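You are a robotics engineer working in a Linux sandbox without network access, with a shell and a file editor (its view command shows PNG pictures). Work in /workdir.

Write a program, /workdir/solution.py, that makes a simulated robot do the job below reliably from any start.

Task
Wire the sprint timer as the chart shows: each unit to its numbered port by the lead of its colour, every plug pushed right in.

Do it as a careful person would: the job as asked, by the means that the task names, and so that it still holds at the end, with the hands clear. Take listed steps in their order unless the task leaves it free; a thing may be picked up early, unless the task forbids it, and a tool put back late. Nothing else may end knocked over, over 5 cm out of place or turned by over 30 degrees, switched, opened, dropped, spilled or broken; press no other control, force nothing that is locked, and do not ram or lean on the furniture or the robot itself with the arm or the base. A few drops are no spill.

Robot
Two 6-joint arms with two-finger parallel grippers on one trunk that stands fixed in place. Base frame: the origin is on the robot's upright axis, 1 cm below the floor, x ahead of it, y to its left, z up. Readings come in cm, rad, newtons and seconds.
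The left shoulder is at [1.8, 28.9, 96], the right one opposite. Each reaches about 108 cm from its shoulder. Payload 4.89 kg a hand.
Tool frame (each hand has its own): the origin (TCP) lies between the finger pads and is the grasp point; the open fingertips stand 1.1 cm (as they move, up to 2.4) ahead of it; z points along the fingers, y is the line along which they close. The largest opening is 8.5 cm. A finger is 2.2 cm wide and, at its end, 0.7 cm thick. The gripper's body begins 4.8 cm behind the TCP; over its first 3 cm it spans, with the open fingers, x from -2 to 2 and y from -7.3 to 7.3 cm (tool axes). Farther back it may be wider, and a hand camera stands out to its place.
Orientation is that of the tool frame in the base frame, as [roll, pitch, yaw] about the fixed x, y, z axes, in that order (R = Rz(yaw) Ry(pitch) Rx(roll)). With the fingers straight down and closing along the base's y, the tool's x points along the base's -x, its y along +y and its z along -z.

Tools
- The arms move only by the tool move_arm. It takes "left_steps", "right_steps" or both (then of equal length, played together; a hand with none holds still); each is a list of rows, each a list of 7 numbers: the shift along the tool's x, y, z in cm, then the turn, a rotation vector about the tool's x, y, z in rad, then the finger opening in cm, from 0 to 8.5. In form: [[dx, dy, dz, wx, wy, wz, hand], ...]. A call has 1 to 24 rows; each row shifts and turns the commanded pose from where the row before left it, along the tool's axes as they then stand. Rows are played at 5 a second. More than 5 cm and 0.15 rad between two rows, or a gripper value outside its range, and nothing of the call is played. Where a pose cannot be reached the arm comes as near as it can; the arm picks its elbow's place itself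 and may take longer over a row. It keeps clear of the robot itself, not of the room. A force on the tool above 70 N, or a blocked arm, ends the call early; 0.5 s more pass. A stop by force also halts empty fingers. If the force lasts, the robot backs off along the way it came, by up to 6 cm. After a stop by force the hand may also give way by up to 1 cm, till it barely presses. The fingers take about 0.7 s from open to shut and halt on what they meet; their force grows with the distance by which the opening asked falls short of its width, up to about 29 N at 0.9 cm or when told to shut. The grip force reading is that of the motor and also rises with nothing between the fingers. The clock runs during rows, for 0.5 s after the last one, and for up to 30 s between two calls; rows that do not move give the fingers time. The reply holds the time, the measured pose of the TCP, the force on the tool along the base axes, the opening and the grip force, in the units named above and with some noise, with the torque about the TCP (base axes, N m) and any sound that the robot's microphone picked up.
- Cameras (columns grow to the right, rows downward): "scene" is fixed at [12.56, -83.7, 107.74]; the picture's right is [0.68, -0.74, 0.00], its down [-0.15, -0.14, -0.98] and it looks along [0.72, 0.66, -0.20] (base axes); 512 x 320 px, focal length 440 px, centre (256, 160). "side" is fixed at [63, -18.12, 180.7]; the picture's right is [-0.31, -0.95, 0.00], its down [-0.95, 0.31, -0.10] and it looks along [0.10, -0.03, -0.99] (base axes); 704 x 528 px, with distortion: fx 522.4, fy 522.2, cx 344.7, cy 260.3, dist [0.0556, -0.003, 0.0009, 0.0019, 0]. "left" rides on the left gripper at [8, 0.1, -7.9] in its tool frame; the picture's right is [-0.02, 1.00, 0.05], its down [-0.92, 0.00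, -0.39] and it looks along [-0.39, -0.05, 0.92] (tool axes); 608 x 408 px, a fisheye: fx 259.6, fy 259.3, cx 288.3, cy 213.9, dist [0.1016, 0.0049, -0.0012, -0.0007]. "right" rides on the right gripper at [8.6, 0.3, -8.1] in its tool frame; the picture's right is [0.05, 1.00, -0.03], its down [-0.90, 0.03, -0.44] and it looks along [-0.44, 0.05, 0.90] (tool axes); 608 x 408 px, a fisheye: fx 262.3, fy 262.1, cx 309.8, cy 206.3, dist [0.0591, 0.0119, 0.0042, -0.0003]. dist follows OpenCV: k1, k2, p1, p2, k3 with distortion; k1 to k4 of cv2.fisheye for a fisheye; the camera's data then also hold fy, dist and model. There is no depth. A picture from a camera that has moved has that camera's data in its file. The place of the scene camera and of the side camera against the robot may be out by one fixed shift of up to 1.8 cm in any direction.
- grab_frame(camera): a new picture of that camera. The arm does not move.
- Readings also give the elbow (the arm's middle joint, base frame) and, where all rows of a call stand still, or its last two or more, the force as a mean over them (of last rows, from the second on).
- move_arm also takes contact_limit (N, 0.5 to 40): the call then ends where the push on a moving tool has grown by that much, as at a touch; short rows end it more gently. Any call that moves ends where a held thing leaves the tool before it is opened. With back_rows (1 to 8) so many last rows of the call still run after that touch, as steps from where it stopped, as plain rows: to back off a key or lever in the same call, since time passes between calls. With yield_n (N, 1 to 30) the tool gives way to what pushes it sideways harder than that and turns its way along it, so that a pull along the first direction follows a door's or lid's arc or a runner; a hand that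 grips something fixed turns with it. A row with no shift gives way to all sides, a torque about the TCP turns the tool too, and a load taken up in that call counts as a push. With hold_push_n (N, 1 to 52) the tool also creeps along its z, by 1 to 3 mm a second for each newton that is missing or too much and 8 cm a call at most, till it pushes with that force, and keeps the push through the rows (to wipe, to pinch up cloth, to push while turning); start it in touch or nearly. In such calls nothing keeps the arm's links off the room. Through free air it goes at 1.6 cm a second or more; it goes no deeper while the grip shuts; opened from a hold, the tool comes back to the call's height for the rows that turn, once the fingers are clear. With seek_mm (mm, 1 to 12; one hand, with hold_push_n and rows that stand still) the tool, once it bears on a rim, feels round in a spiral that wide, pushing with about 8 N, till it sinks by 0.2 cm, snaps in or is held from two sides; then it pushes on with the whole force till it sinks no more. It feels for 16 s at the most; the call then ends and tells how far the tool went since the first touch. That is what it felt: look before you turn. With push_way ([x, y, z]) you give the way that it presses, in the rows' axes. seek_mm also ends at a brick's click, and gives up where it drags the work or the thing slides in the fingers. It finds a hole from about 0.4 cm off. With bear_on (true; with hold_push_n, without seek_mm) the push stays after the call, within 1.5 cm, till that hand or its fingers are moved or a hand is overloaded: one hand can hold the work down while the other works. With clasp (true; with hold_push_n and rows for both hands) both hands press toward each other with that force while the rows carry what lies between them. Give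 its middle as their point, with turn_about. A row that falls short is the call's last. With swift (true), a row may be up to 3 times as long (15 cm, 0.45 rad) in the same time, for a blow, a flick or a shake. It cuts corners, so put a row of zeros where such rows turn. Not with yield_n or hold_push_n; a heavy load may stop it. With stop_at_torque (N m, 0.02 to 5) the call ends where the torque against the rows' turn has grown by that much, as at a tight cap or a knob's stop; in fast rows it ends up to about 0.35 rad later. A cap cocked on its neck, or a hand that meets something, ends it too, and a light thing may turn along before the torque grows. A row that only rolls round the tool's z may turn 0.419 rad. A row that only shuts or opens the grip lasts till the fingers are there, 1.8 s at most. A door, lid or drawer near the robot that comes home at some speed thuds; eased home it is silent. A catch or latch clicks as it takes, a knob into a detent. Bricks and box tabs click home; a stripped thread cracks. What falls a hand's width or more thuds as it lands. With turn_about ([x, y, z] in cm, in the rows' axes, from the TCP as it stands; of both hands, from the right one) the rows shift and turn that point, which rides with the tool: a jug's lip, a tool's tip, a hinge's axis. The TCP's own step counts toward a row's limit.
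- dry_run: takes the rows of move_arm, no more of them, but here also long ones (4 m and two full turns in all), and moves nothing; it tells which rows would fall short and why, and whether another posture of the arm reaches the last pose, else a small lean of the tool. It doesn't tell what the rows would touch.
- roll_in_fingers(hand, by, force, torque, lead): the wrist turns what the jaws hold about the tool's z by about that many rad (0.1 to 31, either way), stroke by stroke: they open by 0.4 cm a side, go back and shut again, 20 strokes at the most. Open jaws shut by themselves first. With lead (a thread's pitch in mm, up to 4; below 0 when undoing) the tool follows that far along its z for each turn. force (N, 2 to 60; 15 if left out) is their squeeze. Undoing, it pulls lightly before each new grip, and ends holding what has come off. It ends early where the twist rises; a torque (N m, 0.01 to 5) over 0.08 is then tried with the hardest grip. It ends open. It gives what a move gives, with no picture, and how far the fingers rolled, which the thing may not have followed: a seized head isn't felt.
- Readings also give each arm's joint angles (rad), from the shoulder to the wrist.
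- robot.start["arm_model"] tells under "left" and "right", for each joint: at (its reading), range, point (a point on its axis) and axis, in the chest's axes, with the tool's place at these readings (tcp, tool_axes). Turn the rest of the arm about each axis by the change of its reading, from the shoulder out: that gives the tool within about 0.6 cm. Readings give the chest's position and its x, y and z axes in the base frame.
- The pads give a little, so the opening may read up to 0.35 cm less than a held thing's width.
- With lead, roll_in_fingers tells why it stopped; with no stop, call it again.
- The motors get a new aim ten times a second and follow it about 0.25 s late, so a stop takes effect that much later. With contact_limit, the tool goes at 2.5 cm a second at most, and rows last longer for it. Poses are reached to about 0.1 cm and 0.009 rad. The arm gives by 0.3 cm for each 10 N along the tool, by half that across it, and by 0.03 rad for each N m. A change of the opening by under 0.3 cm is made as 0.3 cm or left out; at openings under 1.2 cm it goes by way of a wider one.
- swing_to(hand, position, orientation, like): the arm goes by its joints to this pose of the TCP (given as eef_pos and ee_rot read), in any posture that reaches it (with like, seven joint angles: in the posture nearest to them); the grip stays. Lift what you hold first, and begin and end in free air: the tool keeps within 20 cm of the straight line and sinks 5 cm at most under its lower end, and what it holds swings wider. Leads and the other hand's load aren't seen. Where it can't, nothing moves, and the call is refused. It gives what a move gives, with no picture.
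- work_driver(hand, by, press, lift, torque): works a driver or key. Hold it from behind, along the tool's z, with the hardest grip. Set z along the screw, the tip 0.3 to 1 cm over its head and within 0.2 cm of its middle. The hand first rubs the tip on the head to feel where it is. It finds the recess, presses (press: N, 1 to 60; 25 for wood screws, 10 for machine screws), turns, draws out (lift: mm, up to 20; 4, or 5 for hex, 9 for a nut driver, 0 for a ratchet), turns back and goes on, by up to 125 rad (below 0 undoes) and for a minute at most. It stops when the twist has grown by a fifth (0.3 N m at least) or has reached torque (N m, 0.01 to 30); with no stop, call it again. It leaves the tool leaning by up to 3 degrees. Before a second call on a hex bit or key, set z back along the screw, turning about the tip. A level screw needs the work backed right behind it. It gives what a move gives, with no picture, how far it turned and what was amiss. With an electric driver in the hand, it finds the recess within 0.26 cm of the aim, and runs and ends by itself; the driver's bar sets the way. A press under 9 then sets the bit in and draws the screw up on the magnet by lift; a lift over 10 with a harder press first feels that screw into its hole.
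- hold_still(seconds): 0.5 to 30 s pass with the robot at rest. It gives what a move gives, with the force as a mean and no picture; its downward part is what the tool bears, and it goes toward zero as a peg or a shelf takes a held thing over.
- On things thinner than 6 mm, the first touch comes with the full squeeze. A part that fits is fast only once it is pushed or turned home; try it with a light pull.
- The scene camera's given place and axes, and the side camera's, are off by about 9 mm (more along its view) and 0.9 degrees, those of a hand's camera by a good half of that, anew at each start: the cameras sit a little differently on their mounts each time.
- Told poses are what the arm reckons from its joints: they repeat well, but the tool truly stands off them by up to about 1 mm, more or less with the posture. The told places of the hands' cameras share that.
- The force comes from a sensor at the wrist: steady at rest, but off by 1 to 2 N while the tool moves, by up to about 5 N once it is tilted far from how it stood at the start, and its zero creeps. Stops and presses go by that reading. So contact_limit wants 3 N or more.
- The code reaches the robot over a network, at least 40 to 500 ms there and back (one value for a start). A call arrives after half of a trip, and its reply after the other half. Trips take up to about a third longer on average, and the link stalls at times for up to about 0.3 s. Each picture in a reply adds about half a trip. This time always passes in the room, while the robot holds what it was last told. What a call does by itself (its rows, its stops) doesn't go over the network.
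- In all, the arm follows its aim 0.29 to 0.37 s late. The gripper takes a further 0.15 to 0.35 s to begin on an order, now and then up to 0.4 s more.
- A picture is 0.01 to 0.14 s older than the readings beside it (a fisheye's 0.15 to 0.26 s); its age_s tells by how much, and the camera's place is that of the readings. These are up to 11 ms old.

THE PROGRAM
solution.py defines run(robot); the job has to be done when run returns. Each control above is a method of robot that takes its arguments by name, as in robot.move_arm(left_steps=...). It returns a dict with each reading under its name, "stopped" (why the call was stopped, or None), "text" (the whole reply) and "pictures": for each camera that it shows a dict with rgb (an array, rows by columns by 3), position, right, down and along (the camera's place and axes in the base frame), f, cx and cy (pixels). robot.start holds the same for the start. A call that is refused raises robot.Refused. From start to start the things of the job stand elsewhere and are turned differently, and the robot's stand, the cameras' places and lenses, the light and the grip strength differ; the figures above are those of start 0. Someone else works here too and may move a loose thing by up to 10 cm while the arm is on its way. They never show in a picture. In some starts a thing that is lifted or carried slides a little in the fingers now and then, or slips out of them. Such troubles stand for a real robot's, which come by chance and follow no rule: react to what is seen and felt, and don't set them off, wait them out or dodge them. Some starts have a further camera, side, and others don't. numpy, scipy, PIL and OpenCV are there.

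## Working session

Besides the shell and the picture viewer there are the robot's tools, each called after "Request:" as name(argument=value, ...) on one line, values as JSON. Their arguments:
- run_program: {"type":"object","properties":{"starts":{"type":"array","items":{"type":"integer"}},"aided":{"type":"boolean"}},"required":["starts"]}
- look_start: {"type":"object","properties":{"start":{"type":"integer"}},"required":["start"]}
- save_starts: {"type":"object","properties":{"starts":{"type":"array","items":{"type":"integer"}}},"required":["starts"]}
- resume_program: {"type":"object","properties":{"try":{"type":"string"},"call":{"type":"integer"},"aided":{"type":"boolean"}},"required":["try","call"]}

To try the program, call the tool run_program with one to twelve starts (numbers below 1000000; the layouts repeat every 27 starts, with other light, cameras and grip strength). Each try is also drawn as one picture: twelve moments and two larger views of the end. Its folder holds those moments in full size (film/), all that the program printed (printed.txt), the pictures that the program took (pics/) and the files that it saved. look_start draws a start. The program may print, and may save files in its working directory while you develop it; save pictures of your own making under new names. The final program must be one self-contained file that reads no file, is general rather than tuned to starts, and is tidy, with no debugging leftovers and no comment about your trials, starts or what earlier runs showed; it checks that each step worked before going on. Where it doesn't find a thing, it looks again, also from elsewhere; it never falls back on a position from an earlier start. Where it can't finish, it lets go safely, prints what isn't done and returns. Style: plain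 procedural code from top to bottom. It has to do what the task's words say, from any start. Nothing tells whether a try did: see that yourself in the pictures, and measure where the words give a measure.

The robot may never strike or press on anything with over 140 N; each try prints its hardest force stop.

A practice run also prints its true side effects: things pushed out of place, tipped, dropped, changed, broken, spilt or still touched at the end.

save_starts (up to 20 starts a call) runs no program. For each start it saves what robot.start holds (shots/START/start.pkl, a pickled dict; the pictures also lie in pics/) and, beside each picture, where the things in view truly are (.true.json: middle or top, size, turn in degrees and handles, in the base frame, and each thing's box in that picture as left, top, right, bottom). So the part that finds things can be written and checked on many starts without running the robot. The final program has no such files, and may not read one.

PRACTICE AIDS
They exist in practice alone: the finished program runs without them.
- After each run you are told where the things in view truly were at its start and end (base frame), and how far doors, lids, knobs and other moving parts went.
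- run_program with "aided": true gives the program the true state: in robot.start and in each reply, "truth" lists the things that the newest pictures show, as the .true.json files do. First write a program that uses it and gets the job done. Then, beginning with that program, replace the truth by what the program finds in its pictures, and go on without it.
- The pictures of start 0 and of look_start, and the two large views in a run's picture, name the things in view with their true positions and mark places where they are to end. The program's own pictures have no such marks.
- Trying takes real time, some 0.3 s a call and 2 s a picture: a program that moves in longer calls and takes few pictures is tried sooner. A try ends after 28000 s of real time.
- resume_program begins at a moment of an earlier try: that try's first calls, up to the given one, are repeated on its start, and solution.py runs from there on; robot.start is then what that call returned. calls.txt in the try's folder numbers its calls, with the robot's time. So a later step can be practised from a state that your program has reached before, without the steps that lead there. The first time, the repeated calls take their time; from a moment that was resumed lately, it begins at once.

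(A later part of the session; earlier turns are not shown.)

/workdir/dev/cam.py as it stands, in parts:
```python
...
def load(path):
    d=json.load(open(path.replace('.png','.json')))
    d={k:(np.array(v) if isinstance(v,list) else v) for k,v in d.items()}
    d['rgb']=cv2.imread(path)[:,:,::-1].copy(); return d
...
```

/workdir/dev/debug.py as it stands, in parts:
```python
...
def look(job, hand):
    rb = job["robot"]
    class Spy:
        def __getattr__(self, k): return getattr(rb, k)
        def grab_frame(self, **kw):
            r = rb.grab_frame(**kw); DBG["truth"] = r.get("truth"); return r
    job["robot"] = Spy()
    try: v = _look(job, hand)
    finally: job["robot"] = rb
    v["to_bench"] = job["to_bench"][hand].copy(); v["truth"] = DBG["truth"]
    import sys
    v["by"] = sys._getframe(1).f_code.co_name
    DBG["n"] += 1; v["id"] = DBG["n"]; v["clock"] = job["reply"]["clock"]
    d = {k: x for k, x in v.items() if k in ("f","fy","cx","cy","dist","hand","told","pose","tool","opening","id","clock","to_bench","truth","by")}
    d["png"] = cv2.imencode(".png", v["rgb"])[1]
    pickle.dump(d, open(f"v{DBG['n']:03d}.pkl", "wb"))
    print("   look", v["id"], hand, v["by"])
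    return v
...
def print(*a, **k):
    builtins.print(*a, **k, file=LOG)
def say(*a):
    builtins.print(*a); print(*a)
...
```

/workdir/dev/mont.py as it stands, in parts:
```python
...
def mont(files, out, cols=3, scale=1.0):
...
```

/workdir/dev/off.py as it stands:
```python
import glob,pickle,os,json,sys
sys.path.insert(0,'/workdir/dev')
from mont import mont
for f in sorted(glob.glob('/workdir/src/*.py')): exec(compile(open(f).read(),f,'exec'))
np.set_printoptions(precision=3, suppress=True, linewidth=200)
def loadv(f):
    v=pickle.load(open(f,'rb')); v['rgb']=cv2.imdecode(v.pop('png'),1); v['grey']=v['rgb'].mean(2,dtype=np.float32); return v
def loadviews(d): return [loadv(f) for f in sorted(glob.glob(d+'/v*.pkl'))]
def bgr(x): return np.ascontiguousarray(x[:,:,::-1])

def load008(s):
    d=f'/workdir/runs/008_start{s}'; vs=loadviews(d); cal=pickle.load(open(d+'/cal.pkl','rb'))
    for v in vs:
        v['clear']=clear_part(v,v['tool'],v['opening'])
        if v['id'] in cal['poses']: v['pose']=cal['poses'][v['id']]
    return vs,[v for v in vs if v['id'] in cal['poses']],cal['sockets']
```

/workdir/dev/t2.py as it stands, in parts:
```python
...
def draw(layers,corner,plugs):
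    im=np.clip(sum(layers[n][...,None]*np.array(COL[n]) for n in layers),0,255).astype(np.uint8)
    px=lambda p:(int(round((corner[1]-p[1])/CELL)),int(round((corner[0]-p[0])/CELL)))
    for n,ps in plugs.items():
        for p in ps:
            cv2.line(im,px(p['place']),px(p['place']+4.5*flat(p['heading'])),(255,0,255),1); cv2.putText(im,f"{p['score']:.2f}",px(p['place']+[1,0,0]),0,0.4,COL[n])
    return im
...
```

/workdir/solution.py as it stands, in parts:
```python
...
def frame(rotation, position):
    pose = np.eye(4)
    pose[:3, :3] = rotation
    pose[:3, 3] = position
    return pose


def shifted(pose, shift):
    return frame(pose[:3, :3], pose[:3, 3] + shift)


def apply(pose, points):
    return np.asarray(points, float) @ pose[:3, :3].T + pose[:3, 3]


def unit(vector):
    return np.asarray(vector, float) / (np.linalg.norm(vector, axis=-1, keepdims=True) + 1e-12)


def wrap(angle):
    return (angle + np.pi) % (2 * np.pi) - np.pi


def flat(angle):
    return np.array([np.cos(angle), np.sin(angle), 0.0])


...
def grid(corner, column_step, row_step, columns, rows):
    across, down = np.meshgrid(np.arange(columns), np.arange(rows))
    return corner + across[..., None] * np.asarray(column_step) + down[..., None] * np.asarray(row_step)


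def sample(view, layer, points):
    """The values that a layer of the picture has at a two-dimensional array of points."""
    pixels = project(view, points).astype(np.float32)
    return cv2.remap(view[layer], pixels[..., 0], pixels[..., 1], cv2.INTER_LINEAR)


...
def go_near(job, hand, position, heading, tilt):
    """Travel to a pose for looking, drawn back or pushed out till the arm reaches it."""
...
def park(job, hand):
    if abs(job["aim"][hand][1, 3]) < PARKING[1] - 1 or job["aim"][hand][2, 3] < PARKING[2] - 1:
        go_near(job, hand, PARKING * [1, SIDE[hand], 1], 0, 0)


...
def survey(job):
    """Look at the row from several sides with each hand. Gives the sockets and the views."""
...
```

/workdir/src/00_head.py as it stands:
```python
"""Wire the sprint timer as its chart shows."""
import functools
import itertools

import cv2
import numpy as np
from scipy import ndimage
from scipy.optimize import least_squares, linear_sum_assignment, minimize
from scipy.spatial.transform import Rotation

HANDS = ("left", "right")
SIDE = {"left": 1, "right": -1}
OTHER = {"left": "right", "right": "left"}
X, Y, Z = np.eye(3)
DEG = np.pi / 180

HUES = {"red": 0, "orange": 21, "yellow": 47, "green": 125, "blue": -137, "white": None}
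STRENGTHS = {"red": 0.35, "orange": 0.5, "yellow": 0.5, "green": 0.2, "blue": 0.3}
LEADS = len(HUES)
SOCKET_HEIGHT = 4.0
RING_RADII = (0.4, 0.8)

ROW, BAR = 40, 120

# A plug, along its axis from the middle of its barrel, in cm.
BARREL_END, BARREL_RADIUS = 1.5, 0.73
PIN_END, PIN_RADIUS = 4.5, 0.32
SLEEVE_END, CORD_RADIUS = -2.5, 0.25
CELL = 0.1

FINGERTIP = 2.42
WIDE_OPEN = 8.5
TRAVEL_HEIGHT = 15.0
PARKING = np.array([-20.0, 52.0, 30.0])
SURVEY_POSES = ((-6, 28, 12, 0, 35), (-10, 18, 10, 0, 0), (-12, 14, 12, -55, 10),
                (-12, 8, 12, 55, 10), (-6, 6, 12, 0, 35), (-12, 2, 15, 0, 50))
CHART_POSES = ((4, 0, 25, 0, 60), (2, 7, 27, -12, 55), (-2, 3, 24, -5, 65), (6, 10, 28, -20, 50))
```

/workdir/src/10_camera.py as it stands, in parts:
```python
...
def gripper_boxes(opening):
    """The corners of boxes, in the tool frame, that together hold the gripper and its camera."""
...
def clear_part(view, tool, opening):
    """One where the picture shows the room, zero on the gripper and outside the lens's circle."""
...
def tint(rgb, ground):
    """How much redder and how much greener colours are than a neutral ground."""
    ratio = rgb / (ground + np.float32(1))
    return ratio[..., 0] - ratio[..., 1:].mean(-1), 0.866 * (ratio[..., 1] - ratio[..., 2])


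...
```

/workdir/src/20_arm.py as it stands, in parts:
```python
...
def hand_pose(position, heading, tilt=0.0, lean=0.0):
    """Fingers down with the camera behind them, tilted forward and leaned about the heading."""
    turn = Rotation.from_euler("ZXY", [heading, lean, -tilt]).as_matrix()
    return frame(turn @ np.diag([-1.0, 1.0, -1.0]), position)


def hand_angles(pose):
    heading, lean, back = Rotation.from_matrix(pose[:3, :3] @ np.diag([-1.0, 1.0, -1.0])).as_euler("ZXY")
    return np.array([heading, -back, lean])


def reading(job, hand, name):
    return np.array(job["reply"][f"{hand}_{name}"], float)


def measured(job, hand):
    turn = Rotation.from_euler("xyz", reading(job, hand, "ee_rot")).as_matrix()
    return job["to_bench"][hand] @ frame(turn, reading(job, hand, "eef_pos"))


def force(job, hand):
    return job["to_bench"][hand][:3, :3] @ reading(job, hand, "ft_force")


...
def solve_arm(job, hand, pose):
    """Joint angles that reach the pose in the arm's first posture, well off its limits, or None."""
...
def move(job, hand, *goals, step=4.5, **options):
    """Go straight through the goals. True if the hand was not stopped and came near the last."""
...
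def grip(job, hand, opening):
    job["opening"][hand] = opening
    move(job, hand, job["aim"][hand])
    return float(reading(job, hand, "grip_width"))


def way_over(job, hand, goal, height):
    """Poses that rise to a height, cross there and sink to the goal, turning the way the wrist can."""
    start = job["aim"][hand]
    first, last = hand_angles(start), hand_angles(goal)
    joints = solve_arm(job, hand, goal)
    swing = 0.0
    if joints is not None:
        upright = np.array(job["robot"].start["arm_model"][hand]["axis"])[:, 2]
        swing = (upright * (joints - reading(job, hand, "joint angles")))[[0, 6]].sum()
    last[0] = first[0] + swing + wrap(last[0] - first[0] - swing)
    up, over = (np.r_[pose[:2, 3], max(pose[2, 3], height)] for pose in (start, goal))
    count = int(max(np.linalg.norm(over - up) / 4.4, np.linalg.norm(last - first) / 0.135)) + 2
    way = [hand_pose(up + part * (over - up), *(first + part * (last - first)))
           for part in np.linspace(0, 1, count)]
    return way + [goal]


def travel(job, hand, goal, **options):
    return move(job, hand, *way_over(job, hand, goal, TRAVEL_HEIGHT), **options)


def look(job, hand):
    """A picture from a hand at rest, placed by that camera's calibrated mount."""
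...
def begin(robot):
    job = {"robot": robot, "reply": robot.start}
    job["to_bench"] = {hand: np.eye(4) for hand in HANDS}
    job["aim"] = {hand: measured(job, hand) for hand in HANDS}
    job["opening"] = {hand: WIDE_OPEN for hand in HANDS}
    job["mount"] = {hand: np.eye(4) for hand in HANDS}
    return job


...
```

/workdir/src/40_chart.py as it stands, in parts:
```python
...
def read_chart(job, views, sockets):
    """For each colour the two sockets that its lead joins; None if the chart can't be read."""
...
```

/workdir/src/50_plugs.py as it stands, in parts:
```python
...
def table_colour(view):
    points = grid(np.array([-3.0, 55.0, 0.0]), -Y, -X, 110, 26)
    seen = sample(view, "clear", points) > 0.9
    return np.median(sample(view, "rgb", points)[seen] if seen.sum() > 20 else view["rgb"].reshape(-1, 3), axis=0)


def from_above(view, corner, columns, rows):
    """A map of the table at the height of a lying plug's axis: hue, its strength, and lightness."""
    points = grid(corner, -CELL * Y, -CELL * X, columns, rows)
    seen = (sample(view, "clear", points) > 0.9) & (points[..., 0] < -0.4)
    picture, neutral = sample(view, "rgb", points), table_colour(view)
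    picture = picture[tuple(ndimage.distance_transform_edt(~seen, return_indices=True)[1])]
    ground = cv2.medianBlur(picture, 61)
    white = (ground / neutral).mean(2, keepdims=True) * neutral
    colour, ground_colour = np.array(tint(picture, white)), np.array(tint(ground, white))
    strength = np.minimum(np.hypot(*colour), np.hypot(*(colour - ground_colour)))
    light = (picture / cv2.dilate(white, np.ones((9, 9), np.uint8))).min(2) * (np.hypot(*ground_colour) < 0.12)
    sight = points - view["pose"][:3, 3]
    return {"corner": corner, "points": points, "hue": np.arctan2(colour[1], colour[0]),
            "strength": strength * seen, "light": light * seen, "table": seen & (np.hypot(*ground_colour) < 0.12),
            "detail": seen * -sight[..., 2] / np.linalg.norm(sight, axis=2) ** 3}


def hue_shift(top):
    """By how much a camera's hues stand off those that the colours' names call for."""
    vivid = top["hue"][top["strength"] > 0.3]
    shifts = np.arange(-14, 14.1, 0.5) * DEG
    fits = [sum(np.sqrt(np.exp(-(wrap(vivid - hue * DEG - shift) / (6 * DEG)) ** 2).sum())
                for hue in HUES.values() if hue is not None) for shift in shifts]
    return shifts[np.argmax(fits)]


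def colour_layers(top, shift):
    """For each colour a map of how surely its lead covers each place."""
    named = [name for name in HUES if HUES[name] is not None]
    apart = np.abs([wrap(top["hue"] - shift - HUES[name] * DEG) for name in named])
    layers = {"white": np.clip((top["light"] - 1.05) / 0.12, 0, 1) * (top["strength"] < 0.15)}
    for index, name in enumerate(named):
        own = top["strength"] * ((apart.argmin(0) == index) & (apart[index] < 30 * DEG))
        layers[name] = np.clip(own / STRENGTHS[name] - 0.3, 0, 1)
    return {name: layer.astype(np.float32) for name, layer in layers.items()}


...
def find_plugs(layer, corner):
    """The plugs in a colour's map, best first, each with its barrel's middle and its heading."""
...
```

View /tmp/a.png

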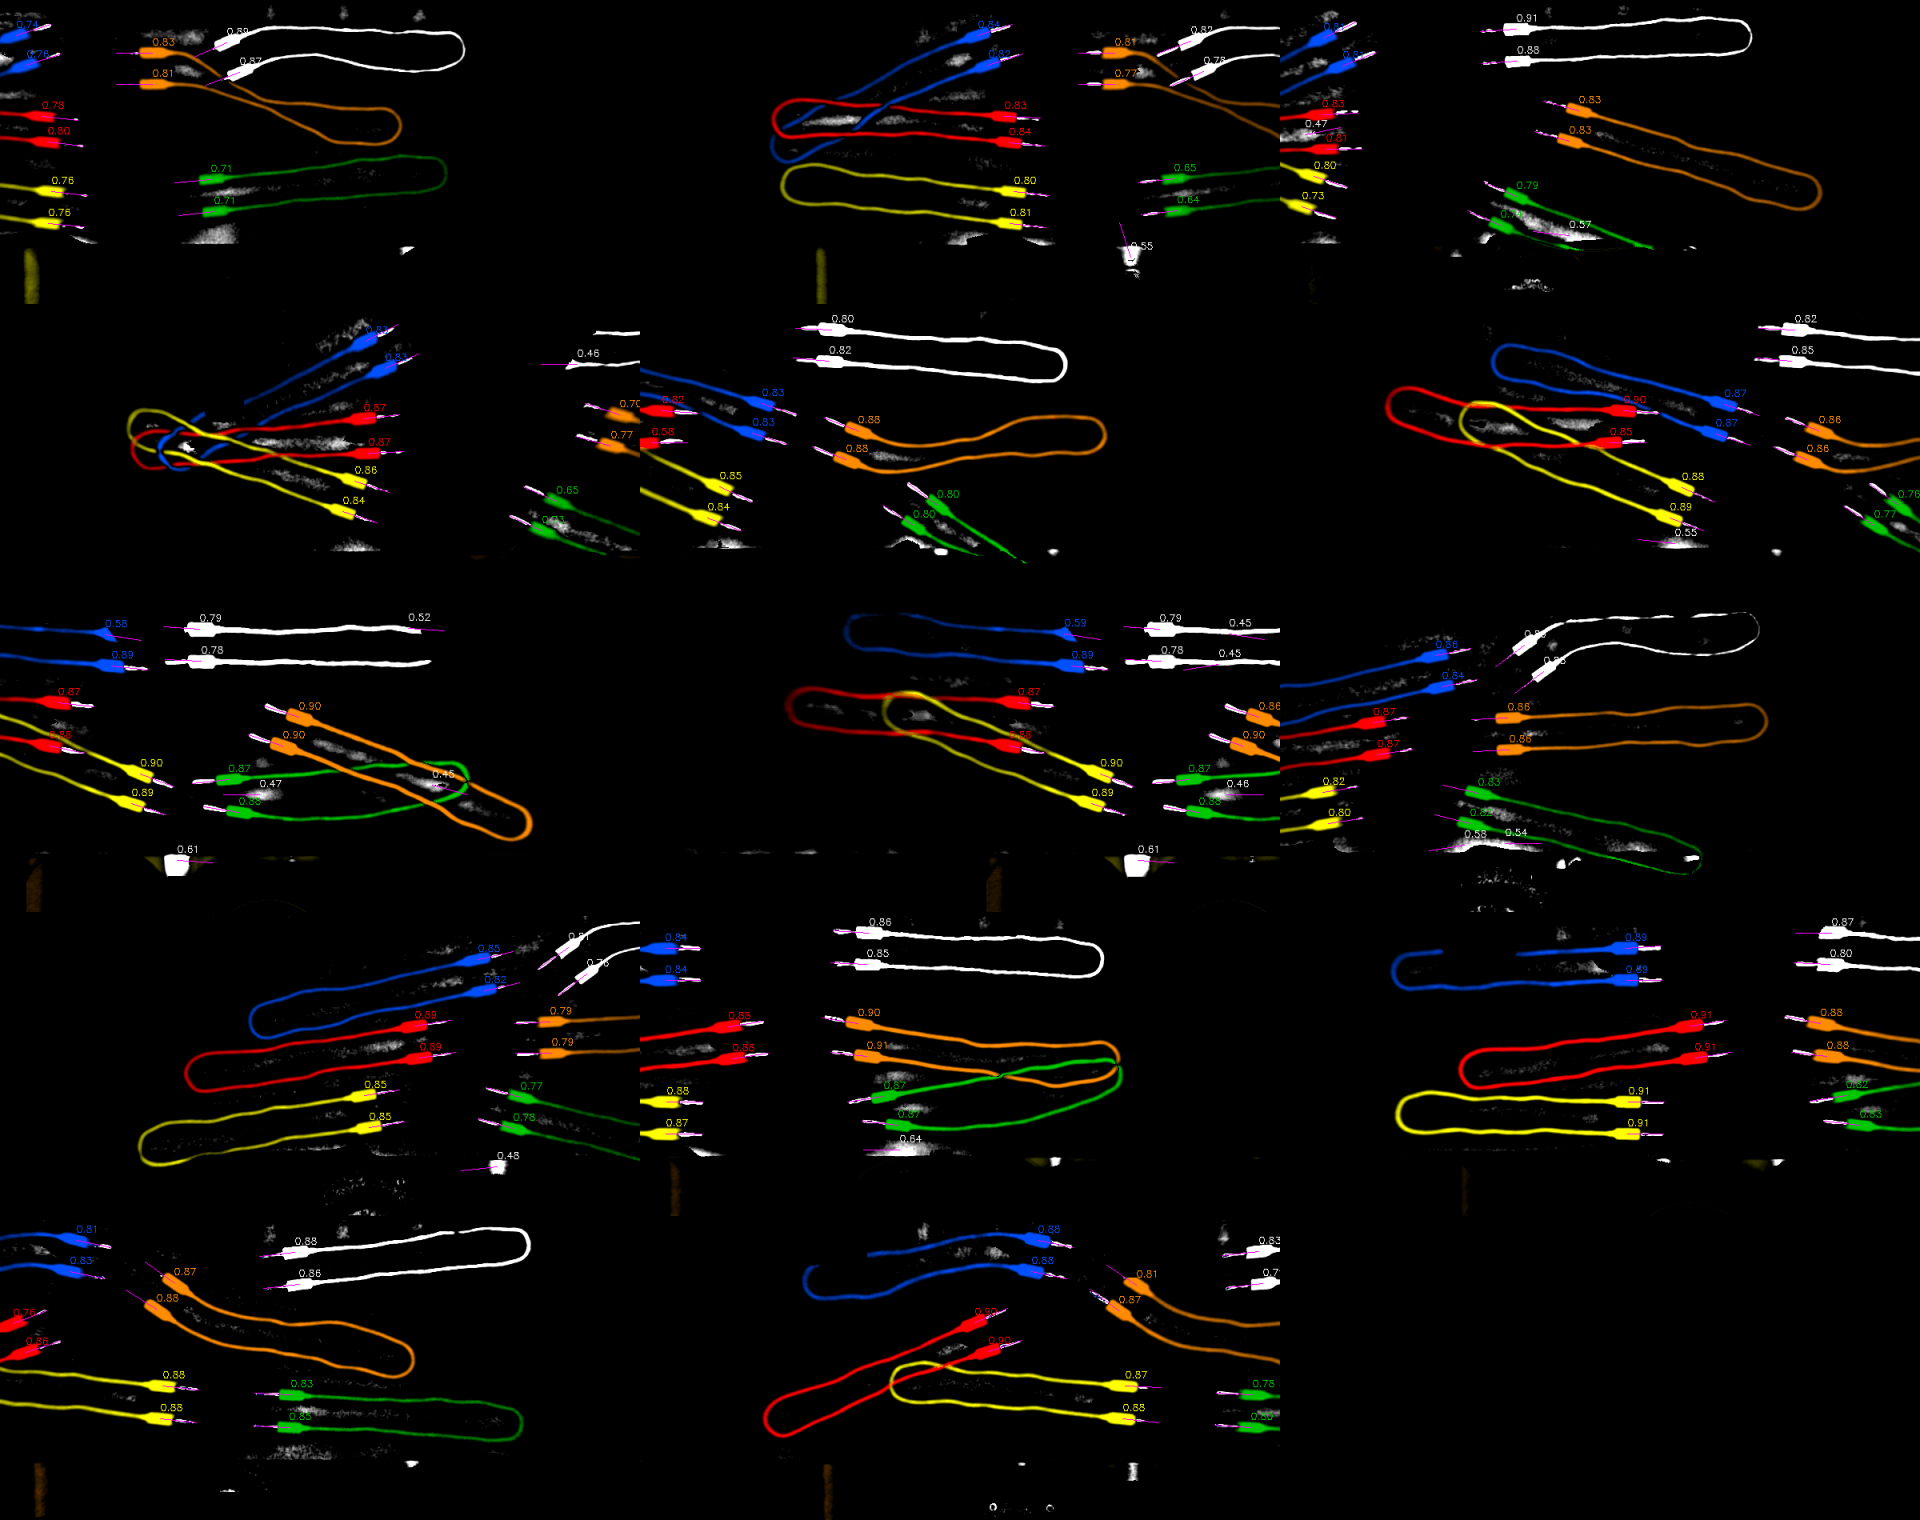

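```bash
cd /workdir && python - <<'E'
p='/workdir/src/50_plugs.py'; s=open(p).read()
a=s.index('def from_above'); b=s.index('def hue_shift')
s=s[:a]+'''def from_above(view, points):
    """Maps of a level grid of points: hue, its strength, whiteness, bare table and the detail seen."""
    seen = (sample(view, "clear", points) > 0.9) & (points[..., 0] < -0.2)
    picture, neutral = sample(view, "rgb", points), table_colour(view)
    picture = picture[tuple(ndimage.distance_transform_edt(~seen, return_indices=True)[1])]
    ground = cv2.medianBlur(picture, 61)
    grey = (ground / neutral).mean(2, keepdims=True) * neutral
    colour, ground_colour = np.array(tint(picture, grey)), np.array(tint(ground, grey))
    strength = np.minimum(np.hypot(*colour), np.hypot(*(colour - ground_colour)))
    table = cv2.morphologyEx(np.uint8(np.hypot(*ground_colour) < 0.12), cv2.MORPH_OPEN, np.ones((41, 81), np.uint8)) > 0
    light = cv2.GaussianBlur(np.float32((picture / neutral).min(2)), (0, 0), 0.7) + 0.01
    beside = cv2.morphologyEx(light, cv2.MORPH_OPEN, cv2.getStructuringElement(cv2.MORPH_ELLIPSE, (23, 23)))
    white = np.minimum(light / (grey[..., 0] / neutral[0] + 0.01) - 1.03, light / beside - 1.14) / 0.12
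    sight = points - view["pose"][:3, 3]
    return {"hue": np.arctan2(colour[1], colour[0]), "strength": strength * seen, "table": seen & table,
            "white": np.clip(white, 0, 1) * (seen & table & (strength < 0.15)),
            "detail": seen * -sight[..., 2] / np.linalg.norm(sight, axis=2) ** 3}


'''+s[b:]
s=s.replace('''{"white": np.clip((top["light"] - 1.05) / 0.12, 0, 1) * (top["strength"] < 0.15)}''','{"white": top["white"]}')
s+='''

def scan(job, views, corner, columns, rows):
    """What the views show of a part of the table: the leads' maps and the plugs that lie there."""
    points = grid(corner, -CELL * Y, -CELL * X, columns, rows)
    tops = [from_above(view, points) for view in views]
    for view, top in zip(views, tops):
        if view["hand"] not in job["hue_shift"]:
            job["hue_shift"][view["hand"]] = hue_shift(top)
    best = np.argmax([top["detail"] for top in tops], axis=0)
    each = [colour_layers(top, job["hue_shift"][view["hand"]]) for view, top in zip(views, tops)]
    layers = {colour: np.choose(best, [layer[colour] for layer in each]) for colour in HUES}
    plugs = [dict(plug, colour=colour) for colour in HUES for plug in find_plugs(layers[colour], corner)]
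    return {"points": points, "layers": layers, "plugs": plugs, "views": views,
            "table": np.choose(best, [top["table"] for top in tops])}


def overview(job, variant=0):
    """Scan the whole table with both hands' cameras."""
    x, y, z, tilt = OVERVIEW_POSES[variant % len(OVERVIEW_POSES)]
    for hand in sorted(HANDS, key=lambda hand: job["aim"][hand][2, 3]):
        move(job, hand, raised(job["aim"][hand], TRAVEL_HEIGHT))
        job["opening"][hand] = WIDE_OPEN
        go_near(job, hand, np.array([x, y * SIDE[hand], z]), 0, tilt)
    return scan(job, [look(job, hand) for hand in HANDS], np.array([0.0, 62.0, BARREL_RADIUS]), 1240, 400)


def close_look(job, hand, plug):
    """Scan the table round a plug from straight above it; None if the hand can't get there."""
    for turn, tilt in itertools.product((0, 15, -15, 60, -60), (0, 15)):
        heading = plug["heading"] + turn * DEG
        pose = hand_pose(np.r_[plug["place"][:2], TRAVEL_HEIGHT] + 6 * flat(heading), heading, tilt * DEG)
        if solve_arm(job, hand, pose) is not None and travel(job, hand, pose):
            return scan(job, [look(job, hand)], plug["place"] + 12 * (X + Y), 240, 240)
    return None
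'''
open(p,'w').write(s)

p='/workdir/src/20_arm.py'; s=open(p).read()
a=s.index('def way_over'); b=s.index('def travel')
s=s[:a]+'''def raised(pose, height):
    return shifted(pose, max(0.0, height - pose[2, 3]) * Z)


def within_reach(job, hand, pose):
    """The pose, drawn toward the robot as far as is needed for the arm to reach it."""
    inward = unit((job["to_bench"][hand][:3, 3] - pose[:3, 3]) * [1, 1, 0])
    for distance in (0, 3, 6, 10, 14):
        if solve_arm(job, hand, shifted(pose, distance * inward)) is not None:
            return shifted(pose, distance * inward)
    return pose


def way_over(job, hand, goal, height):
    """Poses that rise to a height, cross there and sink to the goal, turning the way the wrist can."""
    start = job["aim"][hand]
    first, last = hand_angles(start), hand_angles(goal)
    joints = solve_arm(job, hand, goal)
    swing = 0.0
    if joints is not None:
        upright = np.array(job["robot"].start["arm_model"][hand]["axis"])[:, 2]
        swing = (upright * (joints - reading(job, hand, "joint angles")))[[0, 6]].sum()
    last[0] = first[0] + swing + wrap(last[0] - first[0] - swing)
    up, over = (raised(pose, height)[:3, 3] for pose in (start, goal))
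    count = int(max(np.linalg.norm(over - up) / 4.4, np.linalg.norm(last - first) / 0.135)) + 2
    way = [hand_pose(up + part * (over - up), *(first + part * (last - first)))
           for part in np.linspace(0, 1, count)]
    return [within_reach(job, hand, pose) for pose in way] + [goal]


'''+s[b:]
s=s.replace('''job = {"robot": robot, "reply": robot.start}''','''job = {"robot": robot, "reply": robot.start, "hue_shift": {}, "plugged": {}, "setbacks": []}''')
open(p,'w').write(s)
p='/workdir/src/00_head.py'; s=open(p).read()
s+="OVERVIEW_POSES = ((-14, 19, 25, 0), (-16, 26, 27, 0), (-20, 15, 24, 10))\n"
s=s.replace("TRAVEL_HEIGHT = 15.0\n","TRAVEL_HEIGHT = 15.5\nCARRY_HEIGHT = 10.0\n").replace("RING_RADII","ROW_HEIGHT, ROW_TOP, ROW_END = 8.5, 12.5, 41.5\nRING_RADII")
open(p,'w').write(s)
E
cat > src/60_grip.py <<'E'


# ---------------------------------------------------------------- taking a plug

def plug_frame(place, heading):
    return frame(Rotation.from_rotvec(heading * Z).as_matrix(), place)


@functools.cache
def gripper_points(opening):
    parts = np.array(list(itertools.product(np.linspace(0, 1, 5), repeat=3)))
    return np.concatenate([box[0] + parts * (box[7] - box[0]) for box in gripper_boxes(opening)])


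def collides(job, pose, opening):
    """Whether the gripper would meet the timer, the units or the plugs that are in them."""
    x, y, z = apply(pose, gripper_points(opening)).T
    hits = (np.abs(y) < ROW_END + 0.5) & ((x > -0.1) & (z < ROW_HEIGHT + 0.4) | (x > 1.5) & (z < ROW_TOP))
    for index in job["plugged"]:
        hits |= (x > -4.2) & (np.abs(y - job["sockets"][index, 1]) < 1.0) & (z < SOCKET_HEIGHT + 1.0)
    return hits.any()


def grasp_pose(place, heading, tilt, lean, clearance):
    """The pose with the fingers either side of a place and their lowest corner just off the table."""
    pose = hand_pose(place, heading, tilt, lean)
    tips = apply(pose, list(itertools.product((-1.1, 1.1), (-1.35, 1.35), [FINGERTIP])))
    return shifted(pose, pose[:3, 2] * (clearance - tips[:, 2].min()) / pose[2, 2])


def clutter(table, plug):
    """The places, along and aside from a plug, where something else lies or where nothing was seen."""
    points = table["points"]
    local = apply(np.linalg.inv(plug_frame(plug["place"], plug["heading"])), points)
    along, aside = local[..., 0], np.abs(local[..., 1])
    own = (aside < 1.05) & (along < 2.0)
    taken = np.zeros(along.shape, bool)
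    for colour, layer in table["layers"].items():
        mine = own & (colour == plug["colour"])
        mine |= (aside < 0.6) & (np.abs(along - 3.1) < 1.8) & (colour in ("white", plug["colour"]))
        taken |= ndimage.binary_opening((layer > 0.5) & ~mine, np.ones((3, 3)))
    for other in table["plugs"]:
        if other is not plug and other["score"] > 0.6:
            pin = apply(np.linalg.inv(plug_frame(other["place"], other["heading"])), points)
            taken |= (np.abs(pin[..., 0] - 3.0) < 1.6) & (np.abs(pin[..., 1]) < 0.5)
            taken |= (np.abs(pin[..., 0]) < 1.8) & (np.abs(pin[..., 1]) < 1.1)
    return local[taken & (np.abs(along) < 7) & (aside < 4)][:, :2]


def socket_pose(job, index, held, gap):
    """The tool's pose that has a held plug in line with a socket, so far short of home."""
    return frame(np.eye(3), job["sockets"][index] - (BARREL_END + gap) * X) @ np.linalg.inv(held)


def held_plug(pose, place, heading):
    """How a lying plug sits in the tool once the fingers have closed on it and centred it."""
    along = unit(flat(heading) @ pose[:3, :3] * [1, 0, 1])
    return frame(np.array([along, Y, np.cross(along, Y)]).T, apply(np.linalg.inv(pose), place) * [1, 0, 1])


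def plan_grip(job, table, plug, index, hands):
    """The best way to grip a plug: to plug it into the socket if that can be, else only to shift it."""
    spots, options = clutter(table, plug), []
    for offset, opening in itertools.product(BARREL_GRIPS + OTHER_GRIPS, (3.0, 2.2)):
        opening -= 0.7 * (offset in OTHER_GRIPS)
        covered = ((np.abs(spots[:, 0] - offset) < 1.25) & (np.abs(spots[:, 1]) < opening / 2 + 0.85)).sum() * CELL ** 2
        for tilt, lean, turn in itertools.product((12, 20, 28, 0, -15), (0, 8, -8, 15, -15, 22, -22, 30, -30), (0, 8, -8)):
            firm = offset in BARREL_GRIPS and covered < 0.06 and tilt > 0 and tilt + 1.3 * abs(lean) < 32
            cost = (10 * (not firm) + 20 * covered + abs(tilt - 12 * firm) / 16 + (lean / 12) ** 2 + abs(turn) / 4
                    + 0.5 * (3 - opening) + 0.6 * abs(offset - BARREL_GRIPS[0]) + 2 * (offset < -2))
            options.append((cost, firm, offset, opening, tilt * DEG, lean * DEG, turn * DEG))
    for last_resort in (False, True):
        reaches = {}
        for cost, firm, offset, opening, tilt, lean, turn in sorted(options):
            pose = grasp_pose(plug["place"] + offset * flat(plug["heading"]), plug["heading"] + turn, tilt, lean,
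                              max(0.0, 0.2 - 0.6 * abs(lean)))
            if not (firm or last_resort) or collides(job, pose, opening):
                continue
            held = held_plug(pose, plug["place"], plug["heading"])
            for hand in hands:
                if (hand, tilt, lean, turn) not in reaches:
                    needed = [pose] if last_resort else [pose, socket_pose(job, index, held, -1.5)]
                    reaches[hand, tilt, lean, turn] = all(solve_arm(job, hand, each) is not None for each in needed)
                if reaches[hand, tilt, lean, turn]:
                    return {"hand": hand, "pose": pose, "opening": opening, "firm": not last_resort,
                            "cost": max(cost, 10 * last_resort), "offset": offset}
    return None


def let_go(job, hand, opening=3.0):
    grip(job, hand, opening)
    pose = job["aim"][hand]
    clear = shifted(pose, -3 * pose[:3, 2])
    move(job, hand, clear, raised(clear, TRAVEL_HEIGHT), step=1.5)


def take(job, plan):
    """Come down on the planned grip and close. Gives the width held, or zero if the way was blocked."""
    hand, pose = plan["hand"], plan["pose"]
    job["opening"][hand] = plan["opening"]
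    if not travel(job, hand, shifted(pose, -3 * pose[:3, 2])):
        return 0.0
    move(job, hand, pose, step=0.4, contact_limit=6)
    if np.linalg.norm(measured(job, hand)[:3, 3] - pose[:3, 3]) > 0.6:
        return 0.0
    if abs(pose[2, 1]) > 0.1:
        move(job, hand, pose)
    return grip(job, hand, 0.0)


def free_place(job, table, plug, hand, held):
    """The tool's pose that lays a held plug down nearby, clear of other leads and with its cord trailing."""
    others = np.max([layer for colour, layer in table["layers"].items() if colour != plug["colour"]], axis=0) > 0.5
    own = table["layers"][plug["colour"]] > 0.5
    own &= np.linalg.norm(table["points"] - plug["place"], axis=2) > 5
    room = ndimage.distance_transform_edt(table["table"] & ~others & ~own)[::10, ::10].ravel() * CELL
    places = table["points"][::10, ::10].reshape(-1, 3)
    trail = places - plug["place"] + 8 * flat(plug["heading"])
    headings = np.arctan2(trail[:, 1], trail[:, 0])
    cost = (3 * np.maximum(0, 4.5 - room) + 0.2 * np.abs(np.linalg.norm(places - plug["place"], axis=1) - 8)
            + np.abs(wrap(headings - plug["heading"])) + 2 * np.maximum(0, np.abs(headings) - 2.2)
            + np.maximum(0, np.abs(places[:, 0] + 17) - 7) + 0.1 * np.abs(places[:, 1])
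            + 2 * np.maximum(0, 10 - np.linalg.norm(trail, axis=1)))
    for index, colour in job["plugged"].items():
        if colour == plug["colour"]:
            cost += np.maximum(0, np.linalg.norm(places - job["sockets"][index], axis=1) - 38)
    for best in np.argsort(cost)[:60]:
        pose = plug_frame(places[best] + 0.2 * Z, headings[best]) @ np.linalg.inv(held)
        if not collides(job, pose, 3.0) and solve_arm(job, hand, pose) is not None:
            return pose
    return None


def lay_down(job, table, plug, hand, held):
    pose = free_place(job, table, plug, hand, held)
    if pose is not None:
        move(job, hand, *way_over(job, hand, pose, pose[2, 3] + 0.8), contact_limit=PULL_LIMIT)
    pose = job["aim"][hand]
    move(job, hand, shifted(pose, min(0.0, BARREL_RADIUS + 0.2 - (pose @ held)[2, 3]) * Z), contact_limit=5)
    let_go(job, hand)
E
cat > src/70_wire.py <<'E'


# ---------------------------------------------------------------- plugging in

def enter(job, hand, index, held):
    """Feel the pin into the socket's mouth. Gives the shift at which it went in, or None."""
    for aside, up in ENTRY_TRIES:
        shift = np.array([0.0, aside, up])
        move(job, hand, shifted(socket_pose(job, index, held, 3.7), shift), step=0.5)
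        if move(job, hand, shifted(socket_pose(job, index, held, 2.2), shift), step=0.12, contact_limit=6):
            return shift
        if (measured(job, hand) @ held)[0, 3] > -PIN_END + 0.5:
            return shift
        move(job, hand, shifted(job["aim"][hand], -0.7 * X), step=0.5)
    return None


def push_home(job, hand, index, held, shift):
    """Push till the plug snaps in. True if it did."""
    for gap in (0.3, *np.arange(-0.3, -2.6, -0.3)):
        job["aim"][hand], pose = job["aim"][hand], shifted(socket_pose(job, index, held, gap), shift)
        move(job, hand, pose, step=0.25)
        if job["reply"]["stopped"]:
            return False
        job["aim"][hand] = pose
        if "snap" in job["reply"]["text"]:
            return True
        if -force(job, hand)[0] > 52:
            break
    return False


def plug_in(job, hand, index, held):
    """Carry the held plug to its socket and push it home."""
    if not move(job, hand, *way_over(job, hand, socket_pose(job, index, held, 5.0), CARRY_HEIGHT), contact_limit=PULL_LIMIT):
        return False
    look(job, hand)
    shift = enter(job, hand, index, held)
    if shift is None:
        return False
    done = push_home(job, hand, index, held, shift)
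    move(job, hand, frame(job["aim"][hand][:3, :3], measured(job, hand)[:3, 3] + 0.1 * X))
    let_go(job, hand)
    return True


def choose(job, table, wiring):
    """The plug to deal with next, its socket and the hand for it; None if no plug can be reached."""
    choices = []
    for colour, pair in wiring.items():
        free = sorted(index for index in pair if index not in job["plugged"])
        plugs = [plug for plug in table["plugs"] if plug["colour"] == colour][:len(free)]
        if len(plugs) == 2:
            plugs.sort(key=lambda plug, way=sum(flat(each["heading"] + np.pi / 2) for each in plugs): plug["place"] @ way)
        for plug, index in zip(plugs, free):
            middle = apply(np.linalg.inv(job["to_bench"]["left"]), (plug["place"] + job["sockets"][index]) / 2)
            plan = plan_grip(job, table, plug, index, HANDS if middle[1] > 0 else HANDS[::-1])
            if plan:
                cost = -plug["place"][0] + 0.7 * plan["cost"] - 10 * (len(free) == 1) + 6 * job["setbacks"].count(colour)
                choices.append((cost, plug, index, plan["hand"]))
    return min(choices, key=lambda choice: choice[0])[1:] if choices else None


def wire_one(job, table, plug, index, hand):
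    """Plug one plug in, or lay it where it can be gripped better. True if it went in."""
    park(job, OTHER[hand])
    near = close_look(job, hand, plug)
    seen = [each for each in (near["plugs"] if near else []) if each["colour"] == plug["colour"]
            and np.linalg.norm(each["place"] - plug["place"]) < 2]
    plan = plan_grip(job, near, seen[0], index, [hand]) if seen else None
    print("PLAN", plug, seen, index, plan and {k: v for k, v in plan.items() if k != "pose"}, plan and hand_angles(plan["pose"]) / DEG)
    if plan is None:
        return False
    plug = seen[0]
    width = take(job, plan)
    held = held_plug(measured(job, hand), plug["place"], plug["heading"])
    job["held"] = (plug["colour"], held, index)
    if width < 0.2:
        let_go(job, hand, plan["opening"])
        return False
    if plan["firm"] and 1.2 < width < 1.6 and plug_in(job, hand, index, held):
        job["plugged"][index] = plug["colour"]
        return True
    lay_down(job, table, plug, hand, held)
    return False


def run(robot):
    job = begin(robot)
    job["sockets"], views = survey(job)
    wiring = read_chart(job, views, job["sockets"])
    print(wiring)
    misses = 0
    for _ in range(24):
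        table = overview(job, misses)
        if len(job["plugged"]) == 2 * LEADS or misses > 3:
            break
        choice = choose(job, table, wiring)
        if choice is None:
            misses += 1
        elif not wire_one(job, table, *choice):
            job["setbacks"].append(choice[0]["colour"])
    say(job["plugged"], job["setbacks"])
E
python - <<'E'
p='/workdir/src/00_head.py'; s=open(p).read()
s+='''BARREL_GRIPS = (-0.3, -0.7, -1.1, 0.1)
OTHER_GRIPS = (2.9, 3.6, 4.3, -3.0)
PULL_LIMIT = 8.0
ENTRY_TRIES = ((0, 0), (0, -0.3), (0, 0.3), (0.25, 0), (-0.25, 0), (0, -0.6), (0, 0.6))
'''
open(p,'w').write(s)
p='/workdir/dev/debug.py'; s=open(p).read()
s=s.replace('''    d["png"]''','''    d["job"] = {k: job.get(k) for k in ("held", "sockets", "plugged", "hue_shift", "to_bench", "mount", "setbacks", "wiring")}
    d["png"]''')
open(p,'w').write(s)
p='/workdir/dev/off.py'; s=open(p).read()
s=s.replace("dtype=np.float32); return v","dtype=np.float32); v['clear']=clear_part(v,v['tool'],v['opening']); return v")
open(p,'w').write(s)
E
cat > build.sh <<'E'
cd /workdir; cat src/*.py dev/debug.py $1 > solution.py; python -c "import ast;ast.parse(open('solution.py').read())"
E
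sh build.sh; cd dev; cat > t3.py <<'E'
from t2 import *
class R: pass
ims=[]
for s in (0,4,9,16,20,22):
    vs,views,sockets=load008(s)
    r=R(); r.start=pickle.load(open(f'../shots/{s}/start.pkl','rb'))
    job=begin(r); cal=pickle.load(open(f'../runs/008_start{s}/cal.pkl','rb')); job.update(sockets=sockets,to_bench=cal['to_bench'])
    t=time.time(); table=scan(job,[vs[-9],vs[-8]],np.array([0.0, 62.0, BARREL_RADIUS]), 1240, 400); t1=time.time()
    wiring={'red':[10,8],'green':[11,7],'orange':[0,6],'yellow':[9,5],'blue':[1,4],'white':[2,3]}
    print(s,choose(job,table,wiring),t1-t,time.time()-t1)
    for p in table['plugs']:
        for i in wiring[p['colour']][:1]:
            pl=plan_grip(job,table,p,i,HANDS); print('   ',p['colour'],p['place'][:2],round(p['heading']/DEG),i,pl and (pl['hand'],pl['firm'],round(pl['cost'],1),pl['offset'],pl['opening'],hand_angles(pl['pose'])/DEG)) if not pl or pl['cost']>0.1 else 0
    ims.append(draw(table['layers'],table['points'][0,0],{n:[p for p in table['plugs'] if p['colour']==n] for n in HUES}))
mont(ims,'/tmp/a.png',2,0.7)
E
python t3.py
```

```text
0 ({'place': array([-4.384, 17.779,  0.73 ]), 'heading': -1.2566370614359172, 'score': np.float32(0.84390306), 'colour': 'blue'}, 4, 'right') 1.7561440467834473 2.1687514781951904
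    red [-17.773  13.853] -96 10 ('left', True, np.float64(0.9), -0.3, 2.2, array([-96.,  20.,   0.]))
    red [-14.511  14.499] -93 10 ('left', True, np.float64(0.9), -0.3, 2.2, array([-93.,  20.,   0.]))
    orange [-6.561  0.742] 90 0 ('right', True, np.float64(0.4), -0.3, 3.0, array([90., 12., -8.]))
    green [-22.351  -6.305] 96 11 ('right', False, 10, -1.1, 3.0, array([96., 12.,  0.]))
    green [-26.381  -6.749] 96 11 ('left', True, np.float64(4.0), -0.3, 2.2, array([104.,  12., -15.]))
    blue [-4.384 17.779] -72 1 ('right', True, np.float64(1.6), -0.3, 3.0, array([-72.,  12.,  15.]))
    white [-5.299 -8.291] 114 2 ('right', False, np.float64(11.6), -0.3, 3.0, array([114.,  -0., -15.]))
4 ({'place': array([-4.593, 14.308,  0.73 ]), 'heading': -1.0995574287564276, 'score': np.float32(0.8341915), 'colour': 'blue'}, 4, 'left') 1.6274521350860596 2.0354666709899902
    yellow [-22.095  15.72 ] -108 9 ('left', True, np.float64(0.4), -0.3, 2.2, array([-108.,   12.,    0.]))
    green [-24.497  -9.466] 66 11 ('left', False, np.float64(12.3), 2.9, 2.3, array([66., -0.,  0.]))
    green [-28.123  -7.519] 66 11 ('left', True, np.float64(0.4), -0.3, 2.2, array([66., 12.,  0.]))
    blue [-4.593 14.308] -63 1 ('left', True, np.float64(1.6), -0.3, 3.0, array([-63.,  12.,  15.]))
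    white [-3.622 -9.442] 93 2 ('left', False, np.float64(13.4), -0.3, 3.0, array([ 93.,  -0., -22.]))
9 ({'place': array([-7.143, -3.575,  0.73 ]), 'heading': 1.4660765716752369, 'score': np.float32(0.806707), 'colour': 'white'}, 3, 'right') 1.5589513778686523 2.101011037826538
    red [-13.319  17.084] -93 10 ('left', False, np.float64(14.4), -3.0, 1.5000000000000002, array([-93.,  -0.,   0.]))
    red [-17.292  18.827] -90 10 ('left', False, np.float64(12.3), 2.9, 2.3, array([-90.,  -0.,   0.]))
    green [-27.6   -14.124] 57 11 ('left', True, np.float64(0.2), 0.1, 3.0, array([57., 12.,  0.]))
    white [-7.143 -3.575] 84 2 ('right', True, np.float64(0.4), -0.3, 3.0, array([84., 12., -8.]))
    white [-3.198 -3.924] 87 2 ('left', False, np.float64(13.8), -0.3, 2.2, array([ 87.,  -0., -22.]))
16 ({'place': array([-6.606, -5.066,  0.73 ]), 'heading': 1.5184364492350666, 'score': np.float32(0.7579352), 'colour': 'white'}, 3, 'left') 2.134702205657959 2.0014142990112305
    red [-17.205  13.925] -102 10 ('left', False, np.float64(14.5), 3.6, 2.3, array([-102.,   -0.,    0.]))
    blue [-7.193  6.072] -96 1 ('left', True, np.float64(0.4), -0.3, 3.0, array([-96.,  12.,   8.]))
    blue [-3.263  6.883] -99 1 ('left', False, np.float64(14.5), 0.1, 3.0, array([-99., -15.,  22.]))
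    white [-2.567 -4.788] 87 2 ('left', False, np.float64(16.2), -0.3, 3.0, array([ 87.,  -0., -30.]))
    white [-6.606 -5.066] 87 2 ('left', True, np.float64(0.4), -0.3, 3.0, array([87., 12., -8.]))
    white [ -2.561 -31.048] -93 2 ('left', False, np.float64(16.2), -0.3, 3.0, array([-93.,  -0.,  30.]))
    white [ -2.621 -11.982] -87 2 ('left', False, np.float64(16.2), -0.3, 3.0, array([-87.,  -0.,  30.]))
    white [ -7.002 -10.282] -99 2 ('left', True, np.float64(0.4), -0.3, 3.0, array([-99.,  12.,   8.]))
    white [-6.493 -8.944] -81 2 ('left', True, np.float64(0.4), -0.3, 3.0, array([-81.,  12.,   8.]))
    white [ -7.26 -28.27] 96 2 ('left', True, np.float64(0.4), -0.3, 3.0, array([96., 12., -8.]))
20 ({'place': array([-5.926,  0.529,  0.73 ]), 'heading': -1.361356816555577, 'score': np.float32(0.839329), 'colour': 'blue'}, 4, 'right') 1.6088125705718994 2.264303684234619
    red [-14.231   8.177] -81 10 ('left', True, np.float64(0.4), -0.3, 2.2, array([-81.,  12.,   0.]))
    green [-23.082  -4.677] 78 11 ('left', False, np.float64(12.3), 2.9, 2.3, array([78., -0.,  0.]))
    green [-26.934  -3.656] 75 11 ('left', True, np.float64(0.4), -0.3, 2.2, array([75., 12.,  0.]))
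    blue [-5.926  0.529] -78 1 ('right', True, np.float64(1.4), -1.1, 3.0, array([-78.,  20.,   8.]))
    white [ -4.629 -10.531] 126 2 ('right', False, np.float64(11.8), 0.1, 3.0, array([126.,  -0., -15.]))
    white [ -7.924 -12.922] 126 2 ('right', True, np.float64(0.4), -0.3, 3.0, array([126.,  12.,  -8.]))
    white [-29.826 -10.455] 81 2 ('left', False, np.float64(13.4), 0.1, 3.0, array([81., -0.,  0.]))
22 ({'place': array([-6.535, -8.344,  0.73 ]), 'heading': 1.5184364492350666, 'score': np.float32(0.84328985), 'colour': 'white'}, 3, 'right') 1.5105640888214111 2.075916051864624
    blue [-4.472 16.87 ] -87 1 ('left', False, np.float64(11.6), -0.3, 3.0, array([-87.,  -0.,  15.]))
    blue [-8.483 16.782] -90 1 ('right', True, np.float64(0.4), -0.3, 3.0, array([-90.,  12.,   8.]))
    white [-6.535 -8.344] 87 2 ('right', True, np.float64(0.4), -0.3, 3.0, array([87., 12., -8.]))
    white [-2.553 -8.548] 87 2 ('left', False, np.float64(16.2), -0.3, 3.0, array([ 87.,  -0., -30.]))
```

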